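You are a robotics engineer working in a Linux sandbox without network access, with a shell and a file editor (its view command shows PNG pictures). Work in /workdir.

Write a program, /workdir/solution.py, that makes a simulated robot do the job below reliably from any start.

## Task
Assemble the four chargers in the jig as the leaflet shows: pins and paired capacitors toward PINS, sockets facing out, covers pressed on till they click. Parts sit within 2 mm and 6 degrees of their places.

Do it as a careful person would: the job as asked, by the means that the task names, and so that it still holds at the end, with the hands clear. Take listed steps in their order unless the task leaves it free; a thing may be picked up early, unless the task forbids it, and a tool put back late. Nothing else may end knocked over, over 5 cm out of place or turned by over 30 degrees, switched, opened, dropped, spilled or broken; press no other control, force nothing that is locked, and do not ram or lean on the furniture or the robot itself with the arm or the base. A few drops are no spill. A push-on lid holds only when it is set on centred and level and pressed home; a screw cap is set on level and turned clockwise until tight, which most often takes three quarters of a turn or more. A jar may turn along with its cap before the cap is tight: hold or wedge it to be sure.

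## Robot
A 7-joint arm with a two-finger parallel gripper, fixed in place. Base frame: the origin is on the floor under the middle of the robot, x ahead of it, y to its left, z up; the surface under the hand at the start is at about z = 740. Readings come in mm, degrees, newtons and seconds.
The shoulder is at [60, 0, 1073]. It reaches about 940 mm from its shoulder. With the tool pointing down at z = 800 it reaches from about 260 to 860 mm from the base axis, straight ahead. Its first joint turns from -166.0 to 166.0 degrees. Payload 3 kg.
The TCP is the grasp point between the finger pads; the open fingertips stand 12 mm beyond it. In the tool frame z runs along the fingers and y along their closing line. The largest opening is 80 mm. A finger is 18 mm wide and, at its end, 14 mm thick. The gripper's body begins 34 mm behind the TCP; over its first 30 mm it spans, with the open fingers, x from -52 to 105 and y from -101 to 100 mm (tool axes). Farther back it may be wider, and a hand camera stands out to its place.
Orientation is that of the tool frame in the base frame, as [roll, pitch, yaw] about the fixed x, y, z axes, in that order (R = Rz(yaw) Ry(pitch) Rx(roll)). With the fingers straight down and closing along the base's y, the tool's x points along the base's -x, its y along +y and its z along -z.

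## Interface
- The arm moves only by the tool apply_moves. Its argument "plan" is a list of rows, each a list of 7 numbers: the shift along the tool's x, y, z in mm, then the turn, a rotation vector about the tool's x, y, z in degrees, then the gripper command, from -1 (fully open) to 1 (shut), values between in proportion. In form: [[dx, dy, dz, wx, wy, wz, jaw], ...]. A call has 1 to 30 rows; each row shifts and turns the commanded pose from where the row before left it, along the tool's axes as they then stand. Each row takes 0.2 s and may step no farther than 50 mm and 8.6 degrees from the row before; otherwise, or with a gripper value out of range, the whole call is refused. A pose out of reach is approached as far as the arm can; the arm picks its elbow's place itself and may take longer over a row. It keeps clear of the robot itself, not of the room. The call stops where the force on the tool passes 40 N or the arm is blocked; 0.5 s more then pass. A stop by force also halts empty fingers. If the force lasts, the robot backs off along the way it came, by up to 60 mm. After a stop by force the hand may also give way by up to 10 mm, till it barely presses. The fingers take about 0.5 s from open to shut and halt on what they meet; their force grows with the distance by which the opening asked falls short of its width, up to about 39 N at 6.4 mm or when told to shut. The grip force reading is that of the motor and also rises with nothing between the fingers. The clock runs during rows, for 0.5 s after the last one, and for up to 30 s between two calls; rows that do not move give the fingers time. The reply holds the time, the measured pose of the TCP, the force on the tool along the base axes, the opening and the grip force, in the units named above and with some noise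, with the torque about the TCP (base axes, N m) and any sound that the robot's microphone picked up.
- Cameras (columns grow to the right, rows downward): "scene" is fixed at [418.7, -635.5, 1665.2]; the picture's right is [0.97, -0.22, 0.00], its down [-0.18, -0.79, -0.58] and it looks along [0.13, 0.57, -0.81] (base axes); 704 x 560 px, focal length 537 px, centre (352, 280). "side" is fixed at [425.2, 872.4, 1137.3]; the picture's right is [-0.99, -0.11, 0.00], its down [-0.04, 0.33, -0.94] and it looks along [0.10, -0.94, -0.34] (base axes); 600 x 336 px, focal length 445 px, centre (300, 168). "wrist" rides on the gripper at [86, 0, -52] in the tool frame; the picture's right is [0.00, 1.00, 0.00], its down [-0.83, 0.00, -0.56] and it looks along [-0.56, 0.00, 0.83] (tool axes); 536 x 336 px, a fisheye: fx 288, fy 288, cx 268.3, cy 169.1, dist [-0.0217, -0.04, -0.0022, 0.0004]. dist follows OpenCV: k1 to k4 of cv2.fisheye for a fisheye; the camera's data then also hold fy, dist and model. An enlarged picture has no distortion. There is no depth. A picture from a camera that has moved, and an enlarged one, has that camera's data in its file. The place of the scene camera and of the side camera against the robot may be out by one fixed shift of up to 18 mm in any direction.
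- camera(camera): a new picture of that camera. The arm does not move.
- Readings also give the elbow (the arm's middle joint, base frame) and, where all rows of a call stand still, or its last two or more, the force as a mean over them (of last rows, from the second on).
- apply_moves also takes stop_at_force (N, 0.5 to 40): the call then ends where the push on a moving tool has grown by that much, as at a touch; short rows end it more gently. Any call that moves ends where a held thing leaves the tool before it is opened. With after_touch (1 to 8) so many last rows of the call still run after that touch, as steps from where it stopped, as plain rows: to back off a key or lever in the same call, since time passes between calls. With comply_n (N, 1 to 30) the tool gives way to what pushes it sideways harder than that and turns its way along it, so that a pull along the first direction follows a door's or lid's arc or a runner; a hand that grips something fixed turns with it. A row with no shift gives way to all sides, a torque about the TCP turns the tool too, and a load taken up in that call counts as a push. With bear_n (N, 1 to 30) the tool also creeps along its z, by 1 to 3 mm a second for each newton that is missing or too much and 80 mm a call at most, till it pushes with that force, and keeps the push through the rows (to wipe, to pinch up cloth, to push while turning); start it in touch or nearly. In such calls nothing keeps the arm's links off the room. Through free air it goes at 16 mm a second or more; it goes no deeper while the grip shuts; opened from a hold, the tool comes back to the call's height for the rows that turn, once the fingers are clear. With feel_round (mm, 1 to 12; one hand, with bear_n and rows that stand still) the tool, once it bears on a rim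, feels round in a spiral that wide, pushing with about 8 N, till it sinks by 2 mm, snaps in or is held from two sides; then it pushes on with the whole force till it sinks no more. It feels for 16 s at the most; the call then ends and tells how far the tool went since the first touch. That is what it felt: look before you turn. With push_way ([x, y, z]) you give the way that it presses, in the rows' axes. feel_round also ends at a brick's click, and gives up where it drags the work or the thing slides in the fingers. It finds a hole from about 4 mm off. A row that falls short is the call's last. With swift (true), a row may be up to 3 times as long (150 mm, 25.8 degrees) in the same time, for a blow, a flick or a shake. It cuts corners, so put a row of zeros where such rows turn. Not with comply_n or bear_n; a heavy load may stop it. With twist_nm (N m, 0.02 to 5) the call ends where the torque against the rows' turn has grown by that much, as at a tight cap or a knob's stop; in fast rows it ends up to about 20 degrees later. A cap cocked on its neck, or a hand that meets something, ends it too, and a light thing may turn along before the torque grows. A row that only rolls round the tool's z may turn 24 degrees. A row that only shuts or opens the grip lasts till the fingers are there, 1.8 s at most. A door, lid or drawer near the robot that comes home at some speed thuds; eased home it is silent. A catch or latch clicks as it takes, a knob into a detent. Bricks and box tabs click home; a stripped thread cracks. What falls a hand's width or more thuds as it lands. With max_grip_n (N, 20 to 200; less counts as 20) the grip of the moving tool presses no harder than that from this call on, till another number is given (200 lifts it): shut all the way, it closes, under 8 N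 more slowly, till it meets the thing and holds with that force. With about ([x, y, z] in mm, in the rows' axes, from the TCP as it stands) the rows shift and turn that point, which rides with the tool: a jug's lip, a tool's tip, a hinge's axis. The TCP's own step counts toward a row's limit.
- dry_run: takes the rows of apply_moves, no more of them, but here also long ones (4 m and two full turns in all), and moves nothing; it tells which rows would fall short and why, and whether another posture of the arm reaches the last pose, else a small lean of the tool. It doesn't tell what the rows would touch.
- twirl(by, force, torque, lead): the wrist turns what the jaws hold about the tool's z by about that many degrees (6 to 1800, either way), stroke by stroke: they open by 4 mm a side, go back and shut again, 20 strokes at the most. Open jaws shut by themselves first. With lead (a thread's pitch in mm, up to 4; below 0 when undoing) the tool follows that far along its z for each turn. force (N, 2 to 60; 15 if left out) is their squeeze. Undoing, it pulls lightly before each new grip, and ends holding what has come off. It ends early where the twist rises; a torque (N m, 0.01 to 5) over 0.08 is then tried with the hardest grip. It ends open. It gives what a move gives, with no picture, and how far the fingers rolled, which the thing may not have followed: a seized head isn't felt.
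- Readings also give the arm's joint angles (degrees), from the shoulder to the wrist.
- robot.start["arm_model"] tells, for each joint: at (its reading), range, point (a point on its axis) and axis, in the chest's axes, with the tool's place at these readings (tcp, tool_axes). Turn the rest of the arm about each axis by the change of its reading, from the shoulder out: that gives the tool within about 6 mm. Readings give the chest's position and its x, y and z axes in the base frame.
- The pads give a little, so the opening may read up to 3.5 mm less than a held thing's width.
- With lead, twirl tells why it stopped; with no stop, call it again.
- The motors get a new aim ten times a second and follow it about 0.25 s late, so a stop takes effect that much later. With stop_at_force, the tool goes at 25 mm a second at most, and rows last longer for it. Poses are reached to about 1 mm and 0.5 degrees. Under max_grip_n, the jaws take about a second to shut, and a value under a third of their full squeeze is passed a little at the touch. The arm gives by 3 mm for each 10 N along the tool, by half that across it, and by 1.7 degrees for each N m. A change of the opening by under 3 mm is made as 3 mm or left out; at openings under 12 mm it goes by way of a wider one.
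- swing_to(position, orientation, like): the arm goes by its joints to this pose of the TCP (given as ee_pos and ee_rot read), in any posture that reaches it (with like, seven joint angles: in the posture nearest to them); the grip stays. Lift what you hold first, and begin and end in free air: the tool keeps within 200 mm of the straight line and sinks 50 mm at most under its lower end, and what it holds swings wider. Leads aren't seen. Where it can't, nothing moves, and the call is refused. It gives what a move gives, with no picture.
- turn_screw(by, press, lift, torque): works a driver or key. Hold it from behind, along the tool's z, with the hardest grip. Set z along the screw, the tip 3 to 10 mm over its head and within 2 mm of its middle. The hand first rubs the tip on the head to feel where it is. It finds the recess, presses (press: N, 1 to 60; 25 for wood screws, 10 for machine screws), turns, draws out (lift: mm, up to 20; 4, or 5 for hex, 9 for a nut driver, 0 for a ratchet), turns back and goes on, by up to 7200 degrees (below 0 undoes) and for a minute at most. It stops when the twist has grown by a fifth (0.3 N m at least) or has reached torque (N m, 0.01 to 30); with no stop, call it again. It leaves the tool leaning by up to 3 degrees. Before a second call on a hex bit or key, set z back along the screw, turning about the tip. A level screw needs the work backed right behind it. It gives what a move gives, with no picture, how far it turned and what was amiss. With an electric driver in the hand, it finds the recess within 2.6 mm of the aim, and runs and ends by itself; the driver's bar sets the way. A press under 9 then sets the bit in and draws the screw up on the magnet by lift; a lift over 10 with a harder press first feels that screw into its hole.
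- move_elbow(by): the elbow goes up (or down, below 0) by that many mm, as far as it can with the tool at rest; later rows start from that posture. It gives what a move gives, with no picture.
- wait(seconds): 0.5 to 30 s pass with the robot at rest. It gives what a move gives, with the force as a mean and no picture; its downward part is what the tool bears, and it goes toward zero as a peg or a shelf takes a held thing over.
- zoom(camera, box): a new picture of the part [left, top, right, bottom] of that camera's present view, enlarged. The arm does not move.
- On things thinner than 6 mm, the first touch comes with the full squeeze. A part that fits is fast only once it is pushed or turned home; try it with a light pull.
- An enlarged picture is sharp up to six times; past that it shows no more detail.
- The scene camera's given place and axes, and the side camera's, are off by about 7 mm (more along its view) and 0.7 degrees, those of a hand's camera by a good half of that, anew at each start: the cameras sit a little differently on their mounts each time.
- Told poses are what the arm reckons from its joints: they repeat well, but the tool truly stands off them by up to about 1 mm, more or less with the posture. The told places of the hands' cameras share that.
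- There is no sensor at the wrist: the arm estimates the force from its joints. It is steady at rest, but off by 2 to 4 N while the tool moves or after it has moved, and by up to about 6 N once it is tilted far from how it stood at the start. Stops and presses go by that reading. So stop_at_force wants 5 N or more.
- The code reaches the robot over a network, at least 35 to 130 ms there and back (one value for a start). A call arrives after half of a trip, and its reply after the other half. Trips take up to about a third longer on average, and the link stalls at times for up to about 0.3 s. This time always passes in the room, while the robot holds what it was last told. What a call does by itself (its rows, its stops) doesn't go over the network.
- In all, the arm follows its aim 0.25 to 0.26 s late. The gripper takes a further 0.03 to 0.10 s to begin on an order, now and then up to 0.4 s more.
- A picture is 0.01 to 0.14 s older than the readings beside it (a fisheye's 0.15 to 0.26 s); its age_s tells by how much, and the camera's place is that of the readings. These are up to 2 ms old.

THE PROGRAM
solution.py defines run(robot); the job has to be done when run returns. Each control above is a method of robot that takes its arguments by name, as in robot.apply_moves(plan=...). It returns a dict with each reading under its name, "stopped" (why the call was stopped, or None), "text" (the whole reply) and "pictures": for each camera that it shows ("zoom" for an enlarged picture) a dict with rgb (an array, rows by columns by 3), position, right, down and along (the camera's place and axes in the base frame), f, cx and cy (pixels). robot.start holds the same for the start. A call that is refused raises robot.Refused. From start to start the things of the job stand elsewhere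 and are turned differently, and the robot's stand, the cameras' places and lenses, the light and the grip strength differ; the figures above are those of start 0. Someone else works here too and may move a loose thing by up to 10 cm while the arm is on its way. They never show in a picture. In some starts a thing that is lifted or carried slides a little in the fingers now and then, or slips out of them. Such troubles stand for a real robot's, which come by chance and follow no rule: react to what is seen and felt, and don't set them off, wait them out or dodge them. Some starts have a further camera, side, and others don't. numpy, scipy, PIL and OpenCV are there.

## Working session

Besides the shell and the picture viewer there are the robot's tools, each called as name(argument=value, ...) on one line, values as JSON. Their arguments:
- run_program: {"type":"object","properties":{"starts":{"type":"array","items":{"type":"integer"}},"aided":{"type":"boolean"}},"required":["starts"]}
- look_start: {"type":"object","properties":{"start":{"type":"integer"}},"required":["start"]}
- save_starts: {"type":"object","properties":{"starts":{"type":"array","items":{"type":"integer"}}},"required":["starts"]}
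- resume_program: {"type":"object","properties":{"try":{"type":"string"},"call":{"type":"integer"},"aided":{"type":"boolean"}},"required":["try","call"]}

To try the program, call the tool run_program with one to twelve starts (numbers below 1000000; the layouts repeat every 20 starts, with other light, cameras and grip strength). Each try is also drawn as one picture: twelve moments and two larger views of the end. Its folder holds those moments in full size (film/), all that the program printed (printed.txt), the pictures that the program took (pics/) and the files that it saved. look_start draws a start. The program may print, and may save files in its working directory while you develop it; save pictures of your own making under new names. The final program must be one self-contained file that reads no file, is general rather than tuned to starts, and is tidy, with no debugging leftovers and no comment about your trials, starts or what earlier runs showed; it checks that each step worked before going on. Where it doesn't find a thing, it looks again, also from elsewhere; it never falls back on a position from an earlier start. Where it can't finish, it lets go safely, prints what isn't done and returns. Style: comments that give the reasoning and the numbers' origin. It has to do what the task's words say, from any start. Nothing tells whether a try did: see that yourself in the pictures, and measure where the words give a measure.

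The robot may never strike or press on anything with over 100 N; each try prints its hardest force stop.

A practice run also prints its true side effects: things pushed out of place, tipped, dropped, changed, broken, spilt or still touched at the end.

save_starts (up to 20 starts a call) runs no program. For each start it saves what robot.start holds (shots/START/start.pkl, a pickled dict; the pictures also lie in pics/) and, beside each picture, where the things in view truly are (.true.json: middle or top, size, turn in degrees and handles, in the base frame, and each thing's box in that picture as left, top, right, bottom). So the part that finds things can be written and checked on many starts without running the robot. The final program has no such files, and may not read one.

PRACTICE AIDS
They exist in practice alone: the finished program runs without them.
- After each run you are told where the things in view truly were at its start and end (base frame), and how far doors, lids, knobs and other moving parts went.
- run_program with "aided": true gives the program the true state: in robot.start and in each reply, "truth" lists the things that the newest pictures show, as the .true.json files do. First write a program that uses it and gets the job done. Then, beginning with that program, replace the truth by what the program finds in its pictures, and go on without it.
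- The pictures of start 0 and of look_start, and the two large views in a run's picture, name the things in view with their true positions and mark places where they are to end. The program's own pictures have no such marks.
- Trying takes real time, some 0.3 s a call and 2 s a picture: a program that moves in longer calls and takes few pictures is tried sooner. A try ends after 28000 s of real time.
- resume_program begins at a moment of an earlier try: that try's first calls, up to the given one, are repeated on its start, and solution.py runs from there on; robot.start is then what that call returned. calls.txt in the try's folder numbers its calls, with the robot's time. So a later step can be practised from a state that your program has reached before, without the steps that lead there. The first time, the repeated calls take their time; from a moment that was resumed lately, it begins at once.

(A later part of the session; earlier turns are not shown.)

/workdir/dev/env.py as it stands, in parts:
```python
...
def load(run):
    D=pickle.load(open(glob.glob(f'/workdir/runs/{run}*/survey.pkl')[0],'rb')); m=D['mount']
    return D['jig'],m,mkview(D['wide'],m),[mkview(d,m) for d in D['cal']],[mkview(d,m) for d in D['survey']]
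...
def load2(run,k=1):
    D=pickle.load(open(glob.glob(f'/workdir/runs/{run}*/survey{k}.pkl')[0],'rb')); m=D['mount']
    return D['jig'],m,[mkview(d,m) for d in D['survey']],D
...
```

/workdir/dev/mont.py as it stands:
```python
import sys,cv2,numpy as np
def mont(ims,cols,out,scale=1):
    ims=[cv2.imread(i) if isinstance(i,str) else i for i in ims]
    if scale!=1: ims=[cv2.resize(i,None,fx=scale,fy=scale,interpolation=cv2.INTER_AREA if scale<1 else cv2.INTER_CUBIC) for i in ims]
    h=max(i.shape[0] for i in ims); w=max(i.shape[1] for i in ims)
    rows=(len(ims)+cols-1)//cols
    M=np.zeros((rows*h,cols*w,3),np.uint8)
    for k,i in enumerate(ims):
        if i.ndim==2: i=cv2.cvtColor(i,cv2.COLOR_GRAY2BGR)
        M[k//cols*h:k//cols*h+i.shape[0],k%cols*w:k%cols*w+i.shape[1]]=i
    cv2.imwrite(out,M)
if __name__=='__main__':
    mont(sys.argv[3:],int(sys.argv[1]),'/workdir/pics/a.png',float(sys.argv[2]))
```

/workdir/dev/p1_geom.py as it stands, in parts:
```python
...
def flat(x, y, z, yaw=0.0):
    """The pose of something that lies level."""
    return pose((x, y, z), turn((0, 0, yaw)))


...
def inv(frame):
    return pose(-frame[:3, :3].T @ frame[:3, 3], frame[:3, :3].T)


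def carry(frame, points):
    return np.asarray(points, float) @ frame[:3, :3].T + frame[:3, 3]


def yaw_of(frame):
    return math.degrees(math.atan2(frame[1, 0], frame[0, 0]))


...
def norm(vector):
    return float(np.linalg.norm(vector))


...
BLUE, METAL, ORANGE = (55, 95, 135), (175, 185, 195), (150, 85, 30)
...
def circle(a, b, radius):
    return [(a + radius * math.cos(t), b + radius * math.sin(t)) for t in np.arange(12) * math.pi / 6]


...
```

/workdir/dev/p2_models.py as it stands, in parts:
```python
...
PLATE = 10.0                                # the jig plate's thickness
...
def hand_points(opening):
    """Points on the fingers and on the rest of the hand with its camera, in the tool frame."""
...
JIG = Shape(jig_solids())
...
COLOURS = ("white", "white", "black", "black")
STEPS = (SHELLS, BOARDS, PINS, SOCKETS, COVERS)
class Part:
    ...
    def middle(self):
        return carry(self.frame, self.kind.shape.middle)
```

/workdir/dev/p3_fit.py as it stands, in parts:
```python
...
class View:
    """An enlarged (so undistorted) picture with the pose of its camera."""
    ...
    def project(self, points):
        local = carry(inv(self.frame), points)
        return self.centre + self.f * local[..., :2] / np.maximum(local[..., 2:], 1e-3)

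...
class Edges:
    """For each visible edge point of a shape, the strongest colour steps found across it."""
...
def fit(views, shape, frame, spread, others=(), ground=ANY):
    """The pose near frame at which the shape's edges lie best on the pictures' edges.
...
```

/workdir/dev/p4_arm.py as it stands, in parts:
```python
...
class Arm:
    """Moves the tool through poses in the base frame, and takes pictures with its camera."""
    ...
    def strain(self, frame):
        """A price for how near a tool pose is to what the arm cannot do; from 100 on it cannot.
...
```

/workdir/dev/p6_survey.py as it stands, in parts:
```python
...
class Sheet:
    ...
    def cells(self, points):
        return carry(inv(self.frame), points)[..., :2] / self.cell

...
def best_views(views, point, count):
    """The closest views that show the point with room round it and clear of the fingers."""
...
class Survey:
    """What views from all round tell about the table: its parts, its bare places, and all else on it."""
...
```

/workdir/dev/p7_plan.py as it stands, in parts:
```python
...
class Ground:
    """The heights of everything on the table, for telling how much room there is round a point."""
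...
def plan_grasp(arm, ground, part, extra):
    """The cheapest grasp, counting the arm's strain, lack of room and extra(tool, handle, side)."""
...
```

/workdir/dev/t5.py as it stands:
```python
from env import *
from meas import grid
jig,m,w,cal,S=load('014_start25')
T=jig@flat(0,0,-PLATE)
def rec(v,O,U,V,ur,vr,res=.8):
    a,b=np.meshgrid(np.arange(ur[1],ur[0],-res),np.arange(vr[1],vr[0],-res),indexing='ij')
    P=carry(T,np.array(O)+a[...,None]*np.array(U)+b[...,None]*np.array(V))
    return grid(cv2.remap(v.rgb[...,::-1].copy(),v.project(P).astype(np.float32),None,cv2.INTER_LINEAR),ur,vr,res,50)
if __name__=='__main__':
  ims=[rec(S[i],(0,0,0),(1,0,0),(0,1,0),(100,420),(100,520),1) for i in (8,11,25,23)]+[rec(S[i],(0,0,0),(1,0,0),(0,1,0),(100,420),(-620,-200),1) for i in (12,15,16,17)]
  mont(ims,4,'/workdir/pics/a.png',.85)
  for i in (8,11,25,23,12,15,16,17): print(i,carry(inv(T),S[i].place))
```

```bash
cd /workdir/dev; cat > t7.py <<'E'
from env import *
out=pickle.load(open(glob.glob('/workdir/runs/019*/hand.pkl')[0],'rb')); ims=[]
for tool,z in out:
    v=View(z,np.eye(4),None); im=v.rgb[...,::-1].copy()
    for u,w in v.project(carry(tool,np.vstack(hand_points(40)))): cv2.circle(im,(int(u),int(w)),1,(0,0,255),-1)
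    ims.append(im); print(im.shape)
mont(ims,3,'/workdir/pics/a.png',.8)
E
python t7.py
```

```text
(336, 600, 3)
(336, 600, 3)
(336, 600, 3)
(336, 600, 3)
(336, 600, 3)
```

View /workdir/pics/a.png

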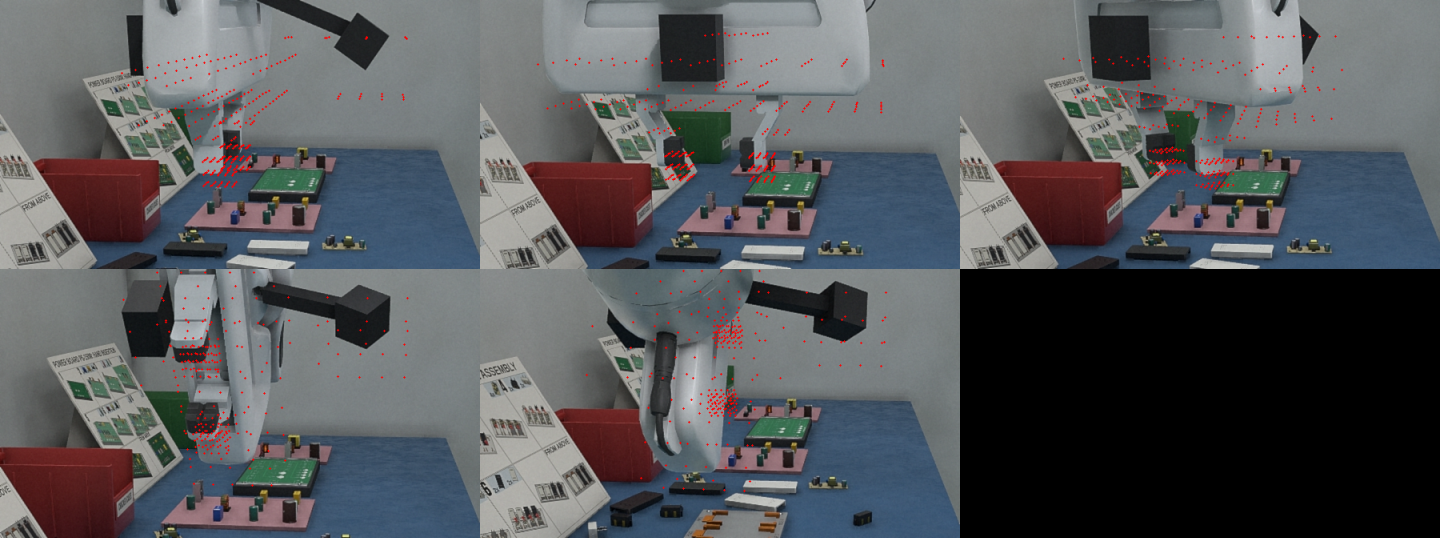

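```bash
cd /workdir/dev; cat >> env.py <<'E'
ALL={k.name:k for st in STEPS for k in st.values()}
class _R: pass
def mkarm(n=0):
    r=_R(); r.start=pickle.load(open(f'/workdir/shots/{n%20}/start.pkl','rb')); return Arm(r)
def resurvey(run,k=1):
    jig,m,S,D=load2(run,k); nests=[[Part(ALL[n],f) for n,f in N] for N in D['nests']]
    want=[st[c] for c,N in zip(COLOURS,nests) for st in STEPS[len(N):]]
    sv=Survey(S,jig,want); return jig,sv,nests
E
cat > t8.py <<'E'
from env import *
from t5 import rec
import t5
ims=[]
for run,k,xy in (('018_start28',2,(870,168)),('018_start25',2,(865,265))):
    jig,sv,nests=resurvey(run,k); arm=mkarm()
    G=Ground(sv,[(JIG,jig)]+[p.body for p in sv.parts]); p=min(sv.parts,key=lambda p:norm(p.middle[:2]-xy))
    g=plan_grasp(arm,G,p,lambda *a:0); print(p.kind.name,p.middle,yaw_of(p.frame),g.cost,g[2:],arm.strain(g.tool))
    pts=hand_points(g.opening); gap=G.gap(carry(g.tool,pts[1])); print(gap.min(),pts[1][gap.argmin()],carry(inv(jig),carry(g.tool,pts[1][gap.argmin()])))
    t5.T=T=jig@flat(0,0,-PLATE)
    for v in best_views(sv.views,p.middle+(0,60,0),2):
        im=rec(v,(0,0,0),(1,0,0),(0,1,0),(120,400),(160,460),.8)
        a,b=np.meshgrid(np.arange(400,120,-.8),np.arange(460,160,-.8),indexing='ij'); P=carry(T,np.stack([a,b,a*0],-1))
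        H=cv2.remap(sv.fixtures,sv.sheet.cells(P).astype(np.float32),None,cv2.INTER_NEAREST); im[cv2.Canny(np.minimum(H,124).astype(np.uint8),60,100)>0]=(0,0,255)
        for q in carry(inv(T)@g.tool,np.vstack(pts)): cv2.circle(im,(int((460-q[1])/.8),int((400-q[0])/.8)),1,(255,255,255) if q[2]<124 else (255,0,255),-1)
        ims.append(im)
mont(ims,4,'/workdir/pics/a.png',.9)
E
python t8.py
```

```text
round pin block [868.8  169.85 748.53] 146.3871520849964 48.430847220894144 (63.0, Handle(x=18, y=6, angle=90, width=49, tips=1.5, top=10, cost=5), 180, 0, -24, 0) 1.052860999580669
-15.89537 [  27. -101.  -34.] [331.75 196.55  25.78]
round pin block [866.24 260.79 750.12] -81.54281259873039 42.54079438862614 (72.69617506811133, Handle(x=18, y=-6, angle=90, width=49, tips=1.5, top=10, cost=5), 180, 20, 48, 0) 10.868382698867844
11.503728 [  0. 101. -34.] [284.5  176.91  29.14]
```

View /workdir/pics/a.png

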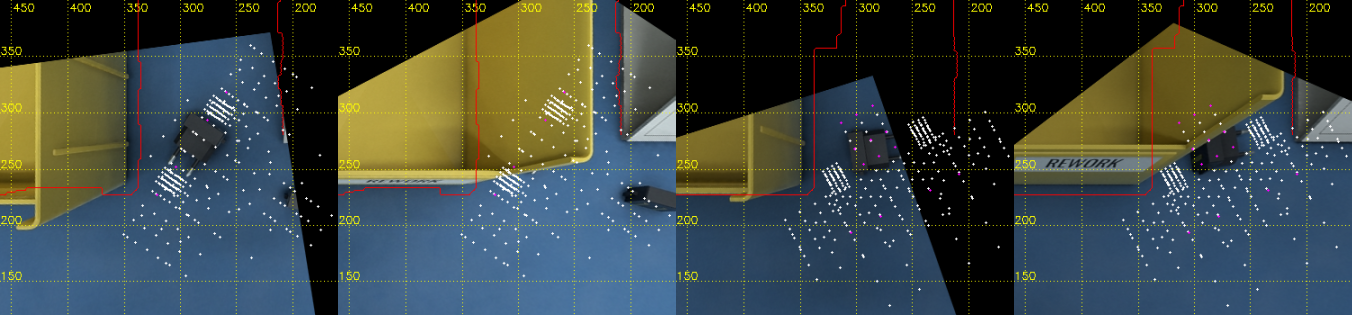

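```bash
cd /workdir/dev; cat > t9.py <<'E'
from env import *
for run in ('018_start24','018_start28'):
    jig,sv,nests=resurvey(run,1)
    for p in sv.parts:
        if p.kind.role not in('cover','shell'): continue
        V=best_views(sv.views,p.middle,6); F=p.frame.copy(); F[2,3]=jig[2,3]-10
        m=fit(V,p.kind.shape,F,(1,1,2,.01,.01,1),(),BLUE); out=[]
        E=[Edges(v,p.kind.shape,m.frame,(),BLUE,2.5) for v in V]
        L=np.vstack([carry(inv(m.frame),e.points) for e in E]); A=np.vstack([e.across@m.frame[:3,:3] for e in E]); O=np.concatenate([e.offset[:,0] for e in E]); S=np.concatenate([e.strength[:,0] for e in E])
        for name,sel in (('top',(L[:,2]>13.2)),('rim',abs(L[:,2]-4)<.2),('lip',L[:,2]<.7)):
            sel=sel&(abs(L[:,0])<45)&(abs(L[:,1])>19.5)&(S>.5)
            if sel.sum()>20:
                M=np.c_[A[sel,1]*np.sign(L[sel,1]),A[sel,2]]; x=np.zeros(2)
                for w in (1,.6,.4,.3): W=np.exp(-.5*((O[sel]-M@x)/w)**2); x=np.linalg.solve(M.T@(M*W[:,None])+np.eye(2)*.1,M.T@(W*O[sel]))
                out.append(f'{name} {x.round(1)}')
        print(p.kind.name,'dz %.1f'%(m.frame[2,3]-F[2,3]),'%.2f'%m.support,*out)
E
python t9.py; cd ../runs/018_start28; python ../../dev/mont.py 3 .8 f131*.jpg f128*.jpg f125*.jpg
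```

```text
white shell dz -0.5 0.84 top [ 0. -0.] lip [0.3 0.6]
white shell dz -0.0 0.88 top [ 0.1 -0.9]
black shell dz 0.0 0.79 top [0.  0.1] lip [ 0.  -0.1]
white cover dz -0.3 0.92 top [ 0.3 -0.2] rim [-0.1 -0.1]
black shell dz -0.0 0.78 top [-0.   0.5] lip [-0.1 -0.7]
white cover dz 0.1 0.86 top [ 0.2 -0.3] rim [0.1 0.3] lip [0.1 1.5]
black cover dz -0.5 0.73 top [0.2 0.2] rim [-0.1 -2.6] lip [ 0.7 -0.7]
black cover dz -0.7 0.75 top [0.1 0.3] rim [ 1.3 -0.8]
white shell dz 0.2 0.91 top [-0.1 -0.3]
white shell dz 0.3 0.82 top [0. 0.] lip [0.9 2.3]
black shell dz 0.4 0.79 top [ 0.1 -0.1] lip [-0.4 -0.5]
white cover dz -0.2 0.85 top [ 0.2 -0.4] rim [1.7 2.6]
white cover dz -0.6 0.89 top [ 0.5 -2.2]
black shell dz -0.2 0.77 top [-0.1  0.2] lip [-1.4 -1.9]
black cover dz -0.6 0.80 top [ 0.3 -0.2] rim [ 0.3 -0.1]
black cover dz -0.6 0.75 top [0.2 0.1] rim [-0.2 -3. ] lip [ 1.8 -0.3]
```

View /workdir/pics/a.png

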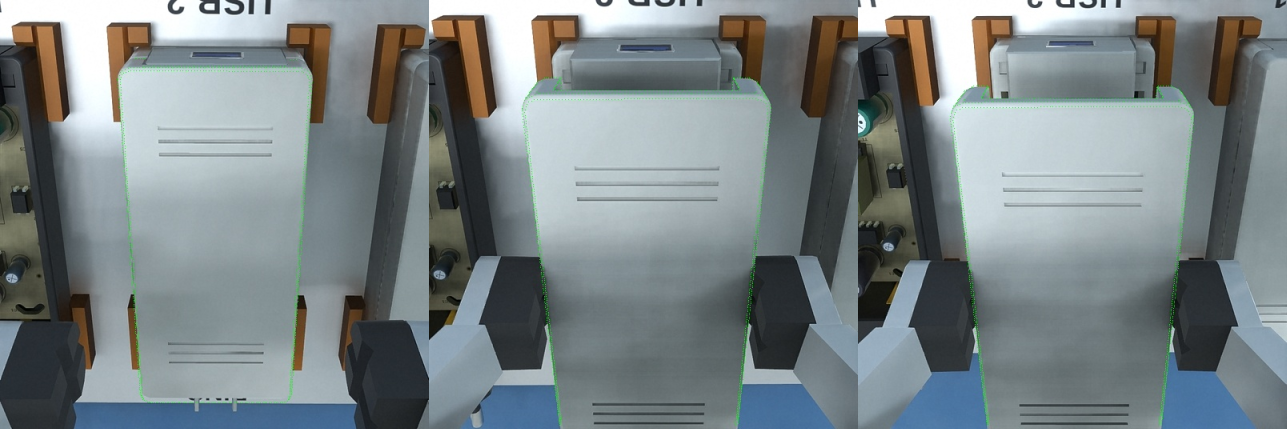

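```bash
cd /workdir/dev; ls -la; wc -l p*.py zdbg.py; cat build.sh; cat p1_geom.py p2_models.py
```

```text
total 220
drwxr-xr-x 3 agent agent  4096 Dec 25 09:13 .
drwxr-xr-x 7 agent agent  4096 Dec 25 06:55 ..
drwxr-xr-x 2 agent agent  4096 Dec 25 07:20 __pycache__
-rwxr-xr-x 1 agent agent   114 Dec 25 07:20 build.sh
-rw-r--r-- 1 agent agent  3139 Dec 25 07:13 dims.py
-rw-r--r-- 1 agent agent  2377 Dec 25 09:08 env.py
-rw-r--r-- 1 agent agent  3725 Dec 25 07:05 lib.py
-rw-r--r-- 1 agent agent   184 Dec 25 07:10 m0.npy
-rw-r--r-- 1 agent agent  1558 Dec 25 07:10 meas.py
-rw-r--r-- 1 agent agent   693 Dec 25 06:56 mont.py
-rw-r--r-- 1 agent agent   256 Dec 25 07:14 mount0.npy
-rw-r--r-- 1 agent agent  6304 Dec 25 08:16 p1_geom.py
-rw-r--r-- 1 agent agent  8903 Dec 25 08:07 p2_models.py
-rw-r--r-- 1 agent agent  8812 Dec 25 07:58 p3_fit.py
-rw-r--r-- 1 agent agent  8668 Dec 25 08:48 p4_arm.py
-rw-r--r-- 1 agent agent  1353 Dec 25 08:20 p5_calib.py
-rw-r--r-- 1 agent agent 12728 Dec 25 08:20 p6_survey.py
-rw-r--r-- 1 agent agent  7882 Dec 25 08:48 p7_plan.py
-rw-r--r-- 1 agent agent 16070 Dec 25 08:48 p8_job.py
-rwxr-xr-x 1 agent agent   346 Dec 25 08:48 rep.sh
-rw-r--r-- 1 agent agent  1218 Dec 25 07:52 t1.py
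-rw-r--r-- 1 agent agent   825 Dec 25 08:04 t2.py
-rw-r--r-- 1 agent agent  1241 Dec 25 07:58 t3.py
-rw-r--r-- 1 agent agent  1501 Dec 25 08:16 t4.py
-rw-r--r-- 1 agent agent   717 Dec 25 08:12 t5.py
-rw-r--r-- 1 agent agent   813 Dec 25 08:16 t6.py
-rw-r--r-- 1 agent agent   358 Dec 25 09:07 t7.py
-rw-r--r-- 1 agent agent  1204 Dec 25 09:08 t8.py
-rw-r--r-- 1 agent agent  1123 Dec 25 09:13 t9.py
-rw-r--r-- 1 agent agent   993 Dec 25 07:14 t_jig.py
-rw-r--r-- 1 agent agent  2687 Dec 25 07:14 t_parts.py
-rw-r--r-- 1 agent agent  3068 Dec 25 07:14 t_parts2.py
-rw-r--r-- 1 agent agent  1486 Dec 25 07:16 t_stats.py
-rw-r--r-- 1 agent agent  5107 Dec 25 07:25 x1.py
-rw-r--r-- 1 agent agent  1687 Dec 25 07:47 x2.py
-rw-r--r-- 1 agent agent   796 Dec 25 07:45 x3.py
-rw-r--r-- 1 agent agent  1556 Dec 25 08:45 x4.py
-rw-r--r-- 1 agent agent   648 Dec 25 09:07 x5.py
-rw-r--r-- 1 agent agent  4849 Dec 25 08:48 zdbg.py
  177 p1_geom.py
  168 p2_models.py
  170 p3_fit.py
  175 p4_arm.py
   23 p5_calib.py
  219 p6_survey.py
  150 p7_plan.py
  317 p8_job.py
   75 zdbg.py
 1474 total
#!/bin/bash
# usage: build.sh parts... ; concatenates into solution.py
cd /workdir/dev; cat "$@" > ../solution.py
"""Assembles four chargers in their jig."""
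import collections
import functools
import itertools
import math

import cv2
import numpy as np
from scipy import fft, ndimage
from scipy.spatial import ConvexHull
from scipy.spatial.transform import Rotation


# ---------------------------------------------------------------------------
# Poses: 4 x 4 matrices, in mm and degrees
# ---------------------------------------------------------------------------

def turn(vector):
    return Rotation.from_rotvec(vector, degrees=True).as_matrix()


def turn_of(matrix):
    return Rotation.from_matrix(matrix[:3, :3]).as_rotvec(degrees=True)


def pose(place=(0, 0, 0), axes=None):
    out = np.eye(4)
    out[:3, 3] = place
    if axes is not None:
        out[:3, :3] = axes
    return out


def flat(x, y, z, yaw=0.0):
    """The pose of something that lies level."""
    return pose((x, y, z), turn((0, 0, yaw)))


def nudge(change):
    """A pose from three shifts and a rotation vector."""
    return pose(change[:3], turn(change[3:6]))


def inv(frame):
    return pose(-frame[:3, :3].T @ frame[:3, 3], frame[:3, :3].T)


def carry(frame, points):
    return np.asarray(points, float) @ frame[:3, :3].T + frame[:3, 3]


def yaw_of(frame):
    return math.degrees(math.atan2(frame[1, 0], frame[0, 0]))


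def wrap(angle, period=360.0):
    return (angle + period / 2) % period - period / 2


def unit(vectors):
    return vectors / (np.linalg.norm(vectors, axis=-1, keepdims=True) + 1e-12)


def norm(vector):
    return float(np.linalg.norm(vector))


# ---------------------------------------------------------------------------
# Shapes: every thing is a union of convex solids
# ---------------------------------------------------------------------------

# Rough RGB of each material. They only tell which way the colour steps across an edge.
BLUE, METAL, ORANGE = (55, 95, 135), (175, 185, 195), (150, 85, 30)
WHITE, BLACK, CARD = (165, 172, 175), (40, 43, 48), (160, 160, 120)
OLIVE, YELLOW, TEAL = (60, 72, 42), (200, 220, 130), (25, 95, 90)
ANY = (np.nan,) * 3


def rect(x0, x1, y0, y1, z):
    return [(x0, y0, z), (x1, y0, z), (x1, y1, z), (x0, y1, z)]


def level(outline, z):
    return [(x, y, z) for x, y in outline]


def loft(tone, *rings):
    """A convex solid through rings with the same number of corners."""
    return tone, np.array(rings, float)


def box(tone, x0, x1, y0, y1, z0, z1):
    return loft(tone, rect(x0, x1, y0, y1, z0), rect(x0, x1, y0, y1, z1))


def circle(a, b, radius):
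    return [(a + radius * math.cos(t), b + radius * math.sin(t)) for t in np.arange(12) * math.pi / 6]


def post(tone, x, y, radius, z0, z1):
    return loft(tone, level(circle(x, y, radius), z0), level(circle(x, y, radius), z1))


def rod(tone, outline, x0, x1):
    """An outline in (y, z), drawn out along x."""
    return loft(tone, *[[(x, y, z) for y, z in outline] for x in (x0, x1)])


def mirrored(solids, *axes):
    """The solids together with their mirror images in each of the axes."""
    for axis in axes:
        solids = solids + [(tone, rings * np.where(np.arange(3) == axis, -1, 1)) for tone, rings in solids]
    return solids


def moved(solids, frame):
    return [(tone, carry(frame, rings)) for tone, rings in solids]


class Shape:
    """Convex solids, with their faces for casting rays and their edges for matching pictures."""

    def __init__(self, solids):
        self.solids = solids
        self.tones = np.array([tone for tone, _ in solids], float)
        self.corners = [rings.reshape(-1, 3) for _, rings in solids]
        faces = [np.unique(ConvexHull(c).equations.round(4), axis=0) for c in self.corners]
        most = max(map(len, faces))
        self.faces = np.array([f[np.arange(most) % len(f)] for f in faces], np.float32)
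        self.edges = np.concatenate([self.edges_of(rings) for _, rings in solids])
        every = np.concatenate(self.corners)
        self.low, self.high = every.min(0), every.max(0)
        self.middle = (self.low + self.high) / 2
        self.radius = norm(self.high - self.low) / 2

    @staticmethod
    def edges_of(rings):
        around = np.stack([rings, np.roll(rings, -1, axis=1)], axis=2).reshape(-1, 2, 3)
        along = np.stack([rings[:-1], rings[1:]], axis=2).reshape(-1, 2, 3)
        return np.concatenate([around, along])

    def samples(self, spacing):
        """Points along the edges, with the edges' directions and the length each point stands for."""
        span = self.edges[:, 1] - self.edges[:, 0]
        length = np.linalg.norm(span, axis=1)
        count = np.where(length > 0.45 * spacing, np.maximum(1, np.round(length / spacing)), 0).astype(int)
        edge = np.repeat(np.arange(len(count)), count)
        share = (np.arange(len(edge)) - np.repeat(np.cumsum(count) - count, count) + 0.5) / count[edge]
        return self.edges[edge, 0] + span[edge] * share[:, None], unit(span[edge]), length[edge] / count[edge]


def cast(bodies, origin, rays):
    """First hit of each unit ray on a list of (shape, pose): distance, face normal and tone."""
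    depth = np.full(len(rays), np.inf)
    normal = np.zeros((len(rays), 3))
    tone = np.full((len(rays), 3), np.nan)
    for shape, frame in bodies:
        start = carry(inv(frame), origin)
        local = (rays @ frame[:3, :3]).astype(np.float32)
        for faces, corners, colour in zip(shape.faces, shape.corners, shape.tones):
            # Only the rays that pass the solid's bounding ball are cut with its faces.
            middle = corners.mean(0)
            reach = np.linalg.norm(corners - middle, axis=1).max()
            near = np.flatnonzero(norm(middle - start) ** 2 - (local @ (middle - start)) ** 2 < reach ** 2 + 1)
            if not len(near):
                continue
            slope = local[near] @ faces[:, :3].T
            cut = -(faces[:, :3] @ start + faces[:, 3]) / np.where(abs(slope) < 1e-9, 1e-9, slope)
            enter = np.where(slope <= -1e-9, cut, -np.inf)
            first = enter.max(1)
            hit = (first < np.where(slope > -1e-9, cut, np.inf).min(1)) & (first > 0) & (first < depth[near])
            depth[near[hit]] = first[hit]
            normal[near[hit]] = faces[enter[hit].argmax(1), :3] @ frame[:3, :3].T
            tone[near[hit]] = colour
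    return depth, normal, tone


# ---------------------------------------------------------------------------
# The parts, the jig and the hand. All sizes were measured in close pictures of the parts.
# A part's frame stands under it, with x toward PINS once it is in its place.
# ---------------------------------------------------------------------------

PLATE = 10.0                                # the jig plate's thickness
NESTS = (108.0, 36.0, -36.0, -108.0)        # y of nests 1 to 4, on a 72 mm pitch
FLOOR, RIM = 2.6, 14.0                      # heights of a shell's floor and of its walls
SLOT = 45.6                                 # the slots for a block's tabs, from a shell's middle
LIP = 4.0                                   # how far a cover's lips reach into the shell
FINGERTIP = 12.0                            # beyond the TCP


def wall_outline(inner):
    """A side wall of a shell or cover from above; the outer corners have a 3 mm radius."""
    return [(-51.9, inner), (51.9, inner), (51.1, 22.1), (49, 22.95), (-49, 22.95), (-51.1, 22.1)]


def shell_solids(tone):
    wall = loft(tone, level(wall_outline(20.4), 0.6), level(wall_outline(20.4), RIM))
    ribs = [box(tone, 38.7, 43.87, 17.35, 20.5, 1, RIM), box(tone, 47.33, 52, 17.35, 20.5, 1, RIM)]
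    return mirrored([wall] + mirrored(ribs, 0), 1) + [box(tone, -52, 52, -20.4, 20.4, 0.2, FLOOR)]


def cover_solids(tone):
    def top(inset, z):
        quarter = np.array([(52 - inset, 20), (51.1 - 0.7 * inset, 22.1 - 0.7 * inset), (49, 22.95 - inset)])
        half = np.vstack([quarter, quarter[::-1] * (-1, 1)])
        return level(np.vstack([half, -half]), z)

    side = [loft(tone, level(wall_outline(20.4), LIP), level(wall_outline(20.4), 12)),
            box(tone, -38, 38, 18.6, 20.2, 0, 12)] + mirrored([box(tone, 47.3, 52, 17.3, 20.5, LIP, 12)], 0)
    return mirrored(side, 1) + [loft(tone, top(0, 11.4), top(0, 13.3), top(0.7, 14))]


def block_solids(tone):
    """What pin and socket blocks share: a body with a tab at each end, bevelled below."""
    body = loft(tone, rect(-6.1, 6.1, -16.2, 16.2, 0), rect(-6.4, 6.4, -17, 17, 1), rect(-6.4, 6.4, -17, 17, 18),
                rect(-6.2, 6.2, -16.4, 16.4, 18.7))
    tabs = loft(tone, rect(-0.8, 0.8, -19.2, 19.2, 0), rect(-1.53, 1.53, -20.08, 20.08, 1),
                rect(-1.53, 1.53, -20.08, 20.08, 11.35))
    return [body, tabs]


def flat_pin_solids():
    """The pins' sides mirror whatever lies round them, so only their bright top edges are modelled."""
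    return block_solids(WHITE) + mirrored([box(METAL, 6, 22.2, 5.6, 7.1, 12.6, 13)], 1)


def round_pin_solids():
    plug = rod(BLACK, [(-17.7, 7), (-12.5, 0.1), (12.5, 0.1), (17.7, 7), (12.5, 14), (-12.5, 14)], 6.3, 24.4)
    pin = [rod(BLACK, circle(9.5, 7, 1.9), 24, 34), rod(ANY, circle(9.5, 7, 2), 34, 42.5)]
    return block_solids(BLACK) + [plug] + mirrored(pin, 1)


TRANSFORMER = flat(-7.85, -3.2, 0, -2.4)    # on the board


def board_solids():
    taper = [(-11, -18.95), (-3, -18.95), (19, -18.4), (38, -18.4), (38, 18.4), (19, 18.4), (-3, 18.95), (-11, 18.95)]
    card = [loft(CARD, level(taper, 1.6), level(taper, 2.9)), box(CARD, -38, -11, -18.95, 18.95, 1.6, 2.9)]
    ears = [box(CARD, x0, x1, -20, 20, 1.6, 2.9) for x0, x1 in ((-38, -35), (-11, -5), (37.3, 38))]
    transformer = [box(BLACK, -10, 9, -8, 8, 2.9, 5.6), box(OLIVE, -7.6, 7.6, -8.9, 8.9, 5.6, 14.4),
                   box(BLACK, -7.3, 7.3, -8.1, 8.1, 14, 16.3), box(YELLOW, -5.3, 5.3, -5.3, 5.3, 16, 17.4)]
    cans = [post(BLACK, 27.05, -1.76, 4.75, 2.9, 18.2), post(BLACK, 21.0, -12.76, 4.75, 2.9, 18.2),
            post(TEAL, -31.3, 9.77, 4.75, 2.9, 15.8)]
    return card + ears + moved(transformer, TRANSFORMER) + cans


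def jig_solids():
    """The jig, from the plate's top under the middle of the row of nests."""
    bar = rod(ORANGE, [(23.5, 0), (29, 0), (29, 6.8), (25, 6.8), (23.5, 4.8)], 32.05, 57.9)
    end = loft(ORANGE, rect(52.5, 57.9, 18.5, 26, 0), rect(52.5, 57.9, 18.5, 26, 4.8), rect(54, 57.9, 18.5, 26, 6.8))
    nest = mirrored([bar, end], 0, 1) + [box(ORANGE, 53.1, 68.85, -14.85, 14.85, 0, 2.1)]
    return [s for y in NESTS for s in moved(nest, flat(0, y, 0))] + [box(METAL, -69.5, 81.5, -159.3, 159.3, -PLATE, 0)]


def fingers(width):
    """The two fingers at this opening, in the tool frame; above its tip a finger slants outward."""
    y = width / 2
    tip = box(ANY, -10, 10, y + 0.7, y + 15, -10, FINGERTIP + 0.8)
    shank = loft(ANY, rect(-13, 13, y + 13, y + 30, -36), rect(-10, 10, y + 6, y + 16, -6))
    return Shape(mirrored([tip, shank], 1))


def hand_points(opening):
    """Points on the fingers and on the rest of the hand with its camera, in the tool frame."""
    def patch(x0, x1, y0, y1, z, pitch):
        xs, ys = [np.linspace(a, b, 2 + int((b - a) / pitch)) for a, b in ((x0, x1), (y0, y1))]
        return [(x, s * y, z) for x in xs for y in ys for s in (1, -1)]

    y = opening / 2
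    tips = [p for z in (FINGERTIP, 5, -3) for p in patch(-9, 9, y, y + 14, z, 6)] + patch(-11, 11, y + 9, y + 23, -18, 12)
    body = (patch(-27, 27, 9, 101, -34, 18) + patch(-34, 34, 9, 101, -60, 30) + patch(-54, -30, 9, 30, -48, 25)
            + patch(72, 112, 0, 16, -40, 20) + patch(40, 112, 0, 16, -75, 25) + patch(-55, 55, 25, 55, -110, 55))
    return np.array(tips), np.array(body)


def hand_pose(place, heading, tilt=0.0, roll=0.0):
    """The tool pointing down, its camera looking toward heading; tilt > 0 steepens the camera's view."""
    return pose(place, turn((0, 0, heading)) @ np.diag([-1.0, 1, -1]) @ turn((0, tilt, 0)) @ turn((roll, 0, 0)))


# A place to grip, in the part's frame: its middle, the closing line's angle from y, its width, the
# heights of the fingertips and of its top, and how much less it is liked than the best one.
Handle = collections.namedtuple("Handle", "x y angle width tips top cost")


class Kind:
    """A kind of part. seat: its pose in the shell; entry: how far over that it first meets it.

    It is put in by its first handle; the others serve to bring it to where that one can be taken.
    """

    def __init__(self, name, role, solids, seat, entry, handles):
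        self.name, self.role, self.shape = name, role, Shape(solids)
        self.seat, self.entry, self.handles = seat, entry, handles
        self.either_way = role in ("shell", "cover")
        # Against the table's blue, white parts are 1.05 times as bright or more, black ones under 0.8.
        self.brightness = {WHITE: (0.85, 9), BLACK: (0, 1.05), CARD: (0, 9)}[solids[0][0]]


def side_handles(tips):
    return [Handle(x, 0, 0, 46, tips, RIM, abs(x) / 10) for x in (0, -20, 20, -39, 39)]


# Boards and blocks end up between the shell's walls, so they are held by what stays above the rim:
# 14 - 2.6 = 11.4 mm over their feet, and 0.5 mm to spare.
DEPTH = RIM - FLOOR
ENDS = [Handle(0, 0, 0, 34, DEPTH + 0.5, 18.7, 0), Handle(0, 0, 0, 40, 3, 11.3, 1)]
BOARD_HANDLES = ([Handle(-7.85, -3.2, 0, 17.8, DEPTH + 0.5, 17.4, 0), Handle(-7.85, -3.2, 0, 17.8, 6.5, 17.4, 0),
                  Handle(-7.85, -3.2, 90, 17, 7, 17.4, 1), Handle(24, -7.3, 61, 9.5, 7, 18.2, 5),
                  Handle(24, -7.3, -29, 22, 7, 18.2, 7)]
                 + [Handle(-31.3, 9.8, angle, 9.5, 6, 15.8, 6) for angle in (0, 45, 90, 135)])
TONES = {"white": WHITE, "black": BLACK}
SHELLS = {c: Kind(c + " shell", "shell", shell_solids(t), np.eye(4), 6.8, side_handles(3)) for c, t in TONES.items()}
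BOARD = Kind("board", "board", board_solids(), flat(0, 0, FLOOR), DEPTH - 1.6, BOARD_HANDLES)
BOARDS = {"white": BOARD, "black": BOARD}
PINS = {"white": Kind("flat pin block", "pins", flat_pin_solids(), flat(SLOT, 0, FLOOR), DEPTH,
                      ENDS + [Handle(7.9, 0, 90, 28.6, 4, 13, 4)]),
        "black": Kind("round pin block", "pins", round_pin_solids(), flat(SLOT, 0, FLOOR), DEPTH,
                      ENDS + [Handle(18, y, 90, 49, 1.5, 10, 5) for y in (-6, 6)])}
SOCKETS = {c: Kind(c + " socket block", "socket", block_solids(t), flat(-SLOT, 0, FLOOR), DEPTH,
                   ENDS + [Handle(0, 0, 90, 12.8, 4, 18.7, 1)]) for c, t in TONES.items()}
# A cover's lips pass the tops of the blocks, 21.3 mm up, 11.3 mm before it is home.
COVERS = {c: Kind(c + " cover", "cover", cover_solids(t), flat(0, 0, RIM - LIP), 11.3, side_handles(LIP + 1.5))
          for c, t in TONES.items()}
JIG = Shape(jig_solids())

# The leaflet: white chargers with flat pins in nests 1 and 2, black ones with round pins in 3 and 4;
# steps 2 to 6 put in all shells, then all boards, pin blocks, socket blocks and covers.
COLOURS = ("white", "white", "black", "black")
STEPS = (SHELLS, BOARDS, PINS, SOCKETS, COVERS)


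class Part:
    def __init__(self, kind, frame):
        self.kind, self.frame = kind, frame

    @property
    def body(self):
        return self.kind.shape, self.frame

    @property
    def middle(self):
        return carry(self.frame, self.kind.shape.middle)
```

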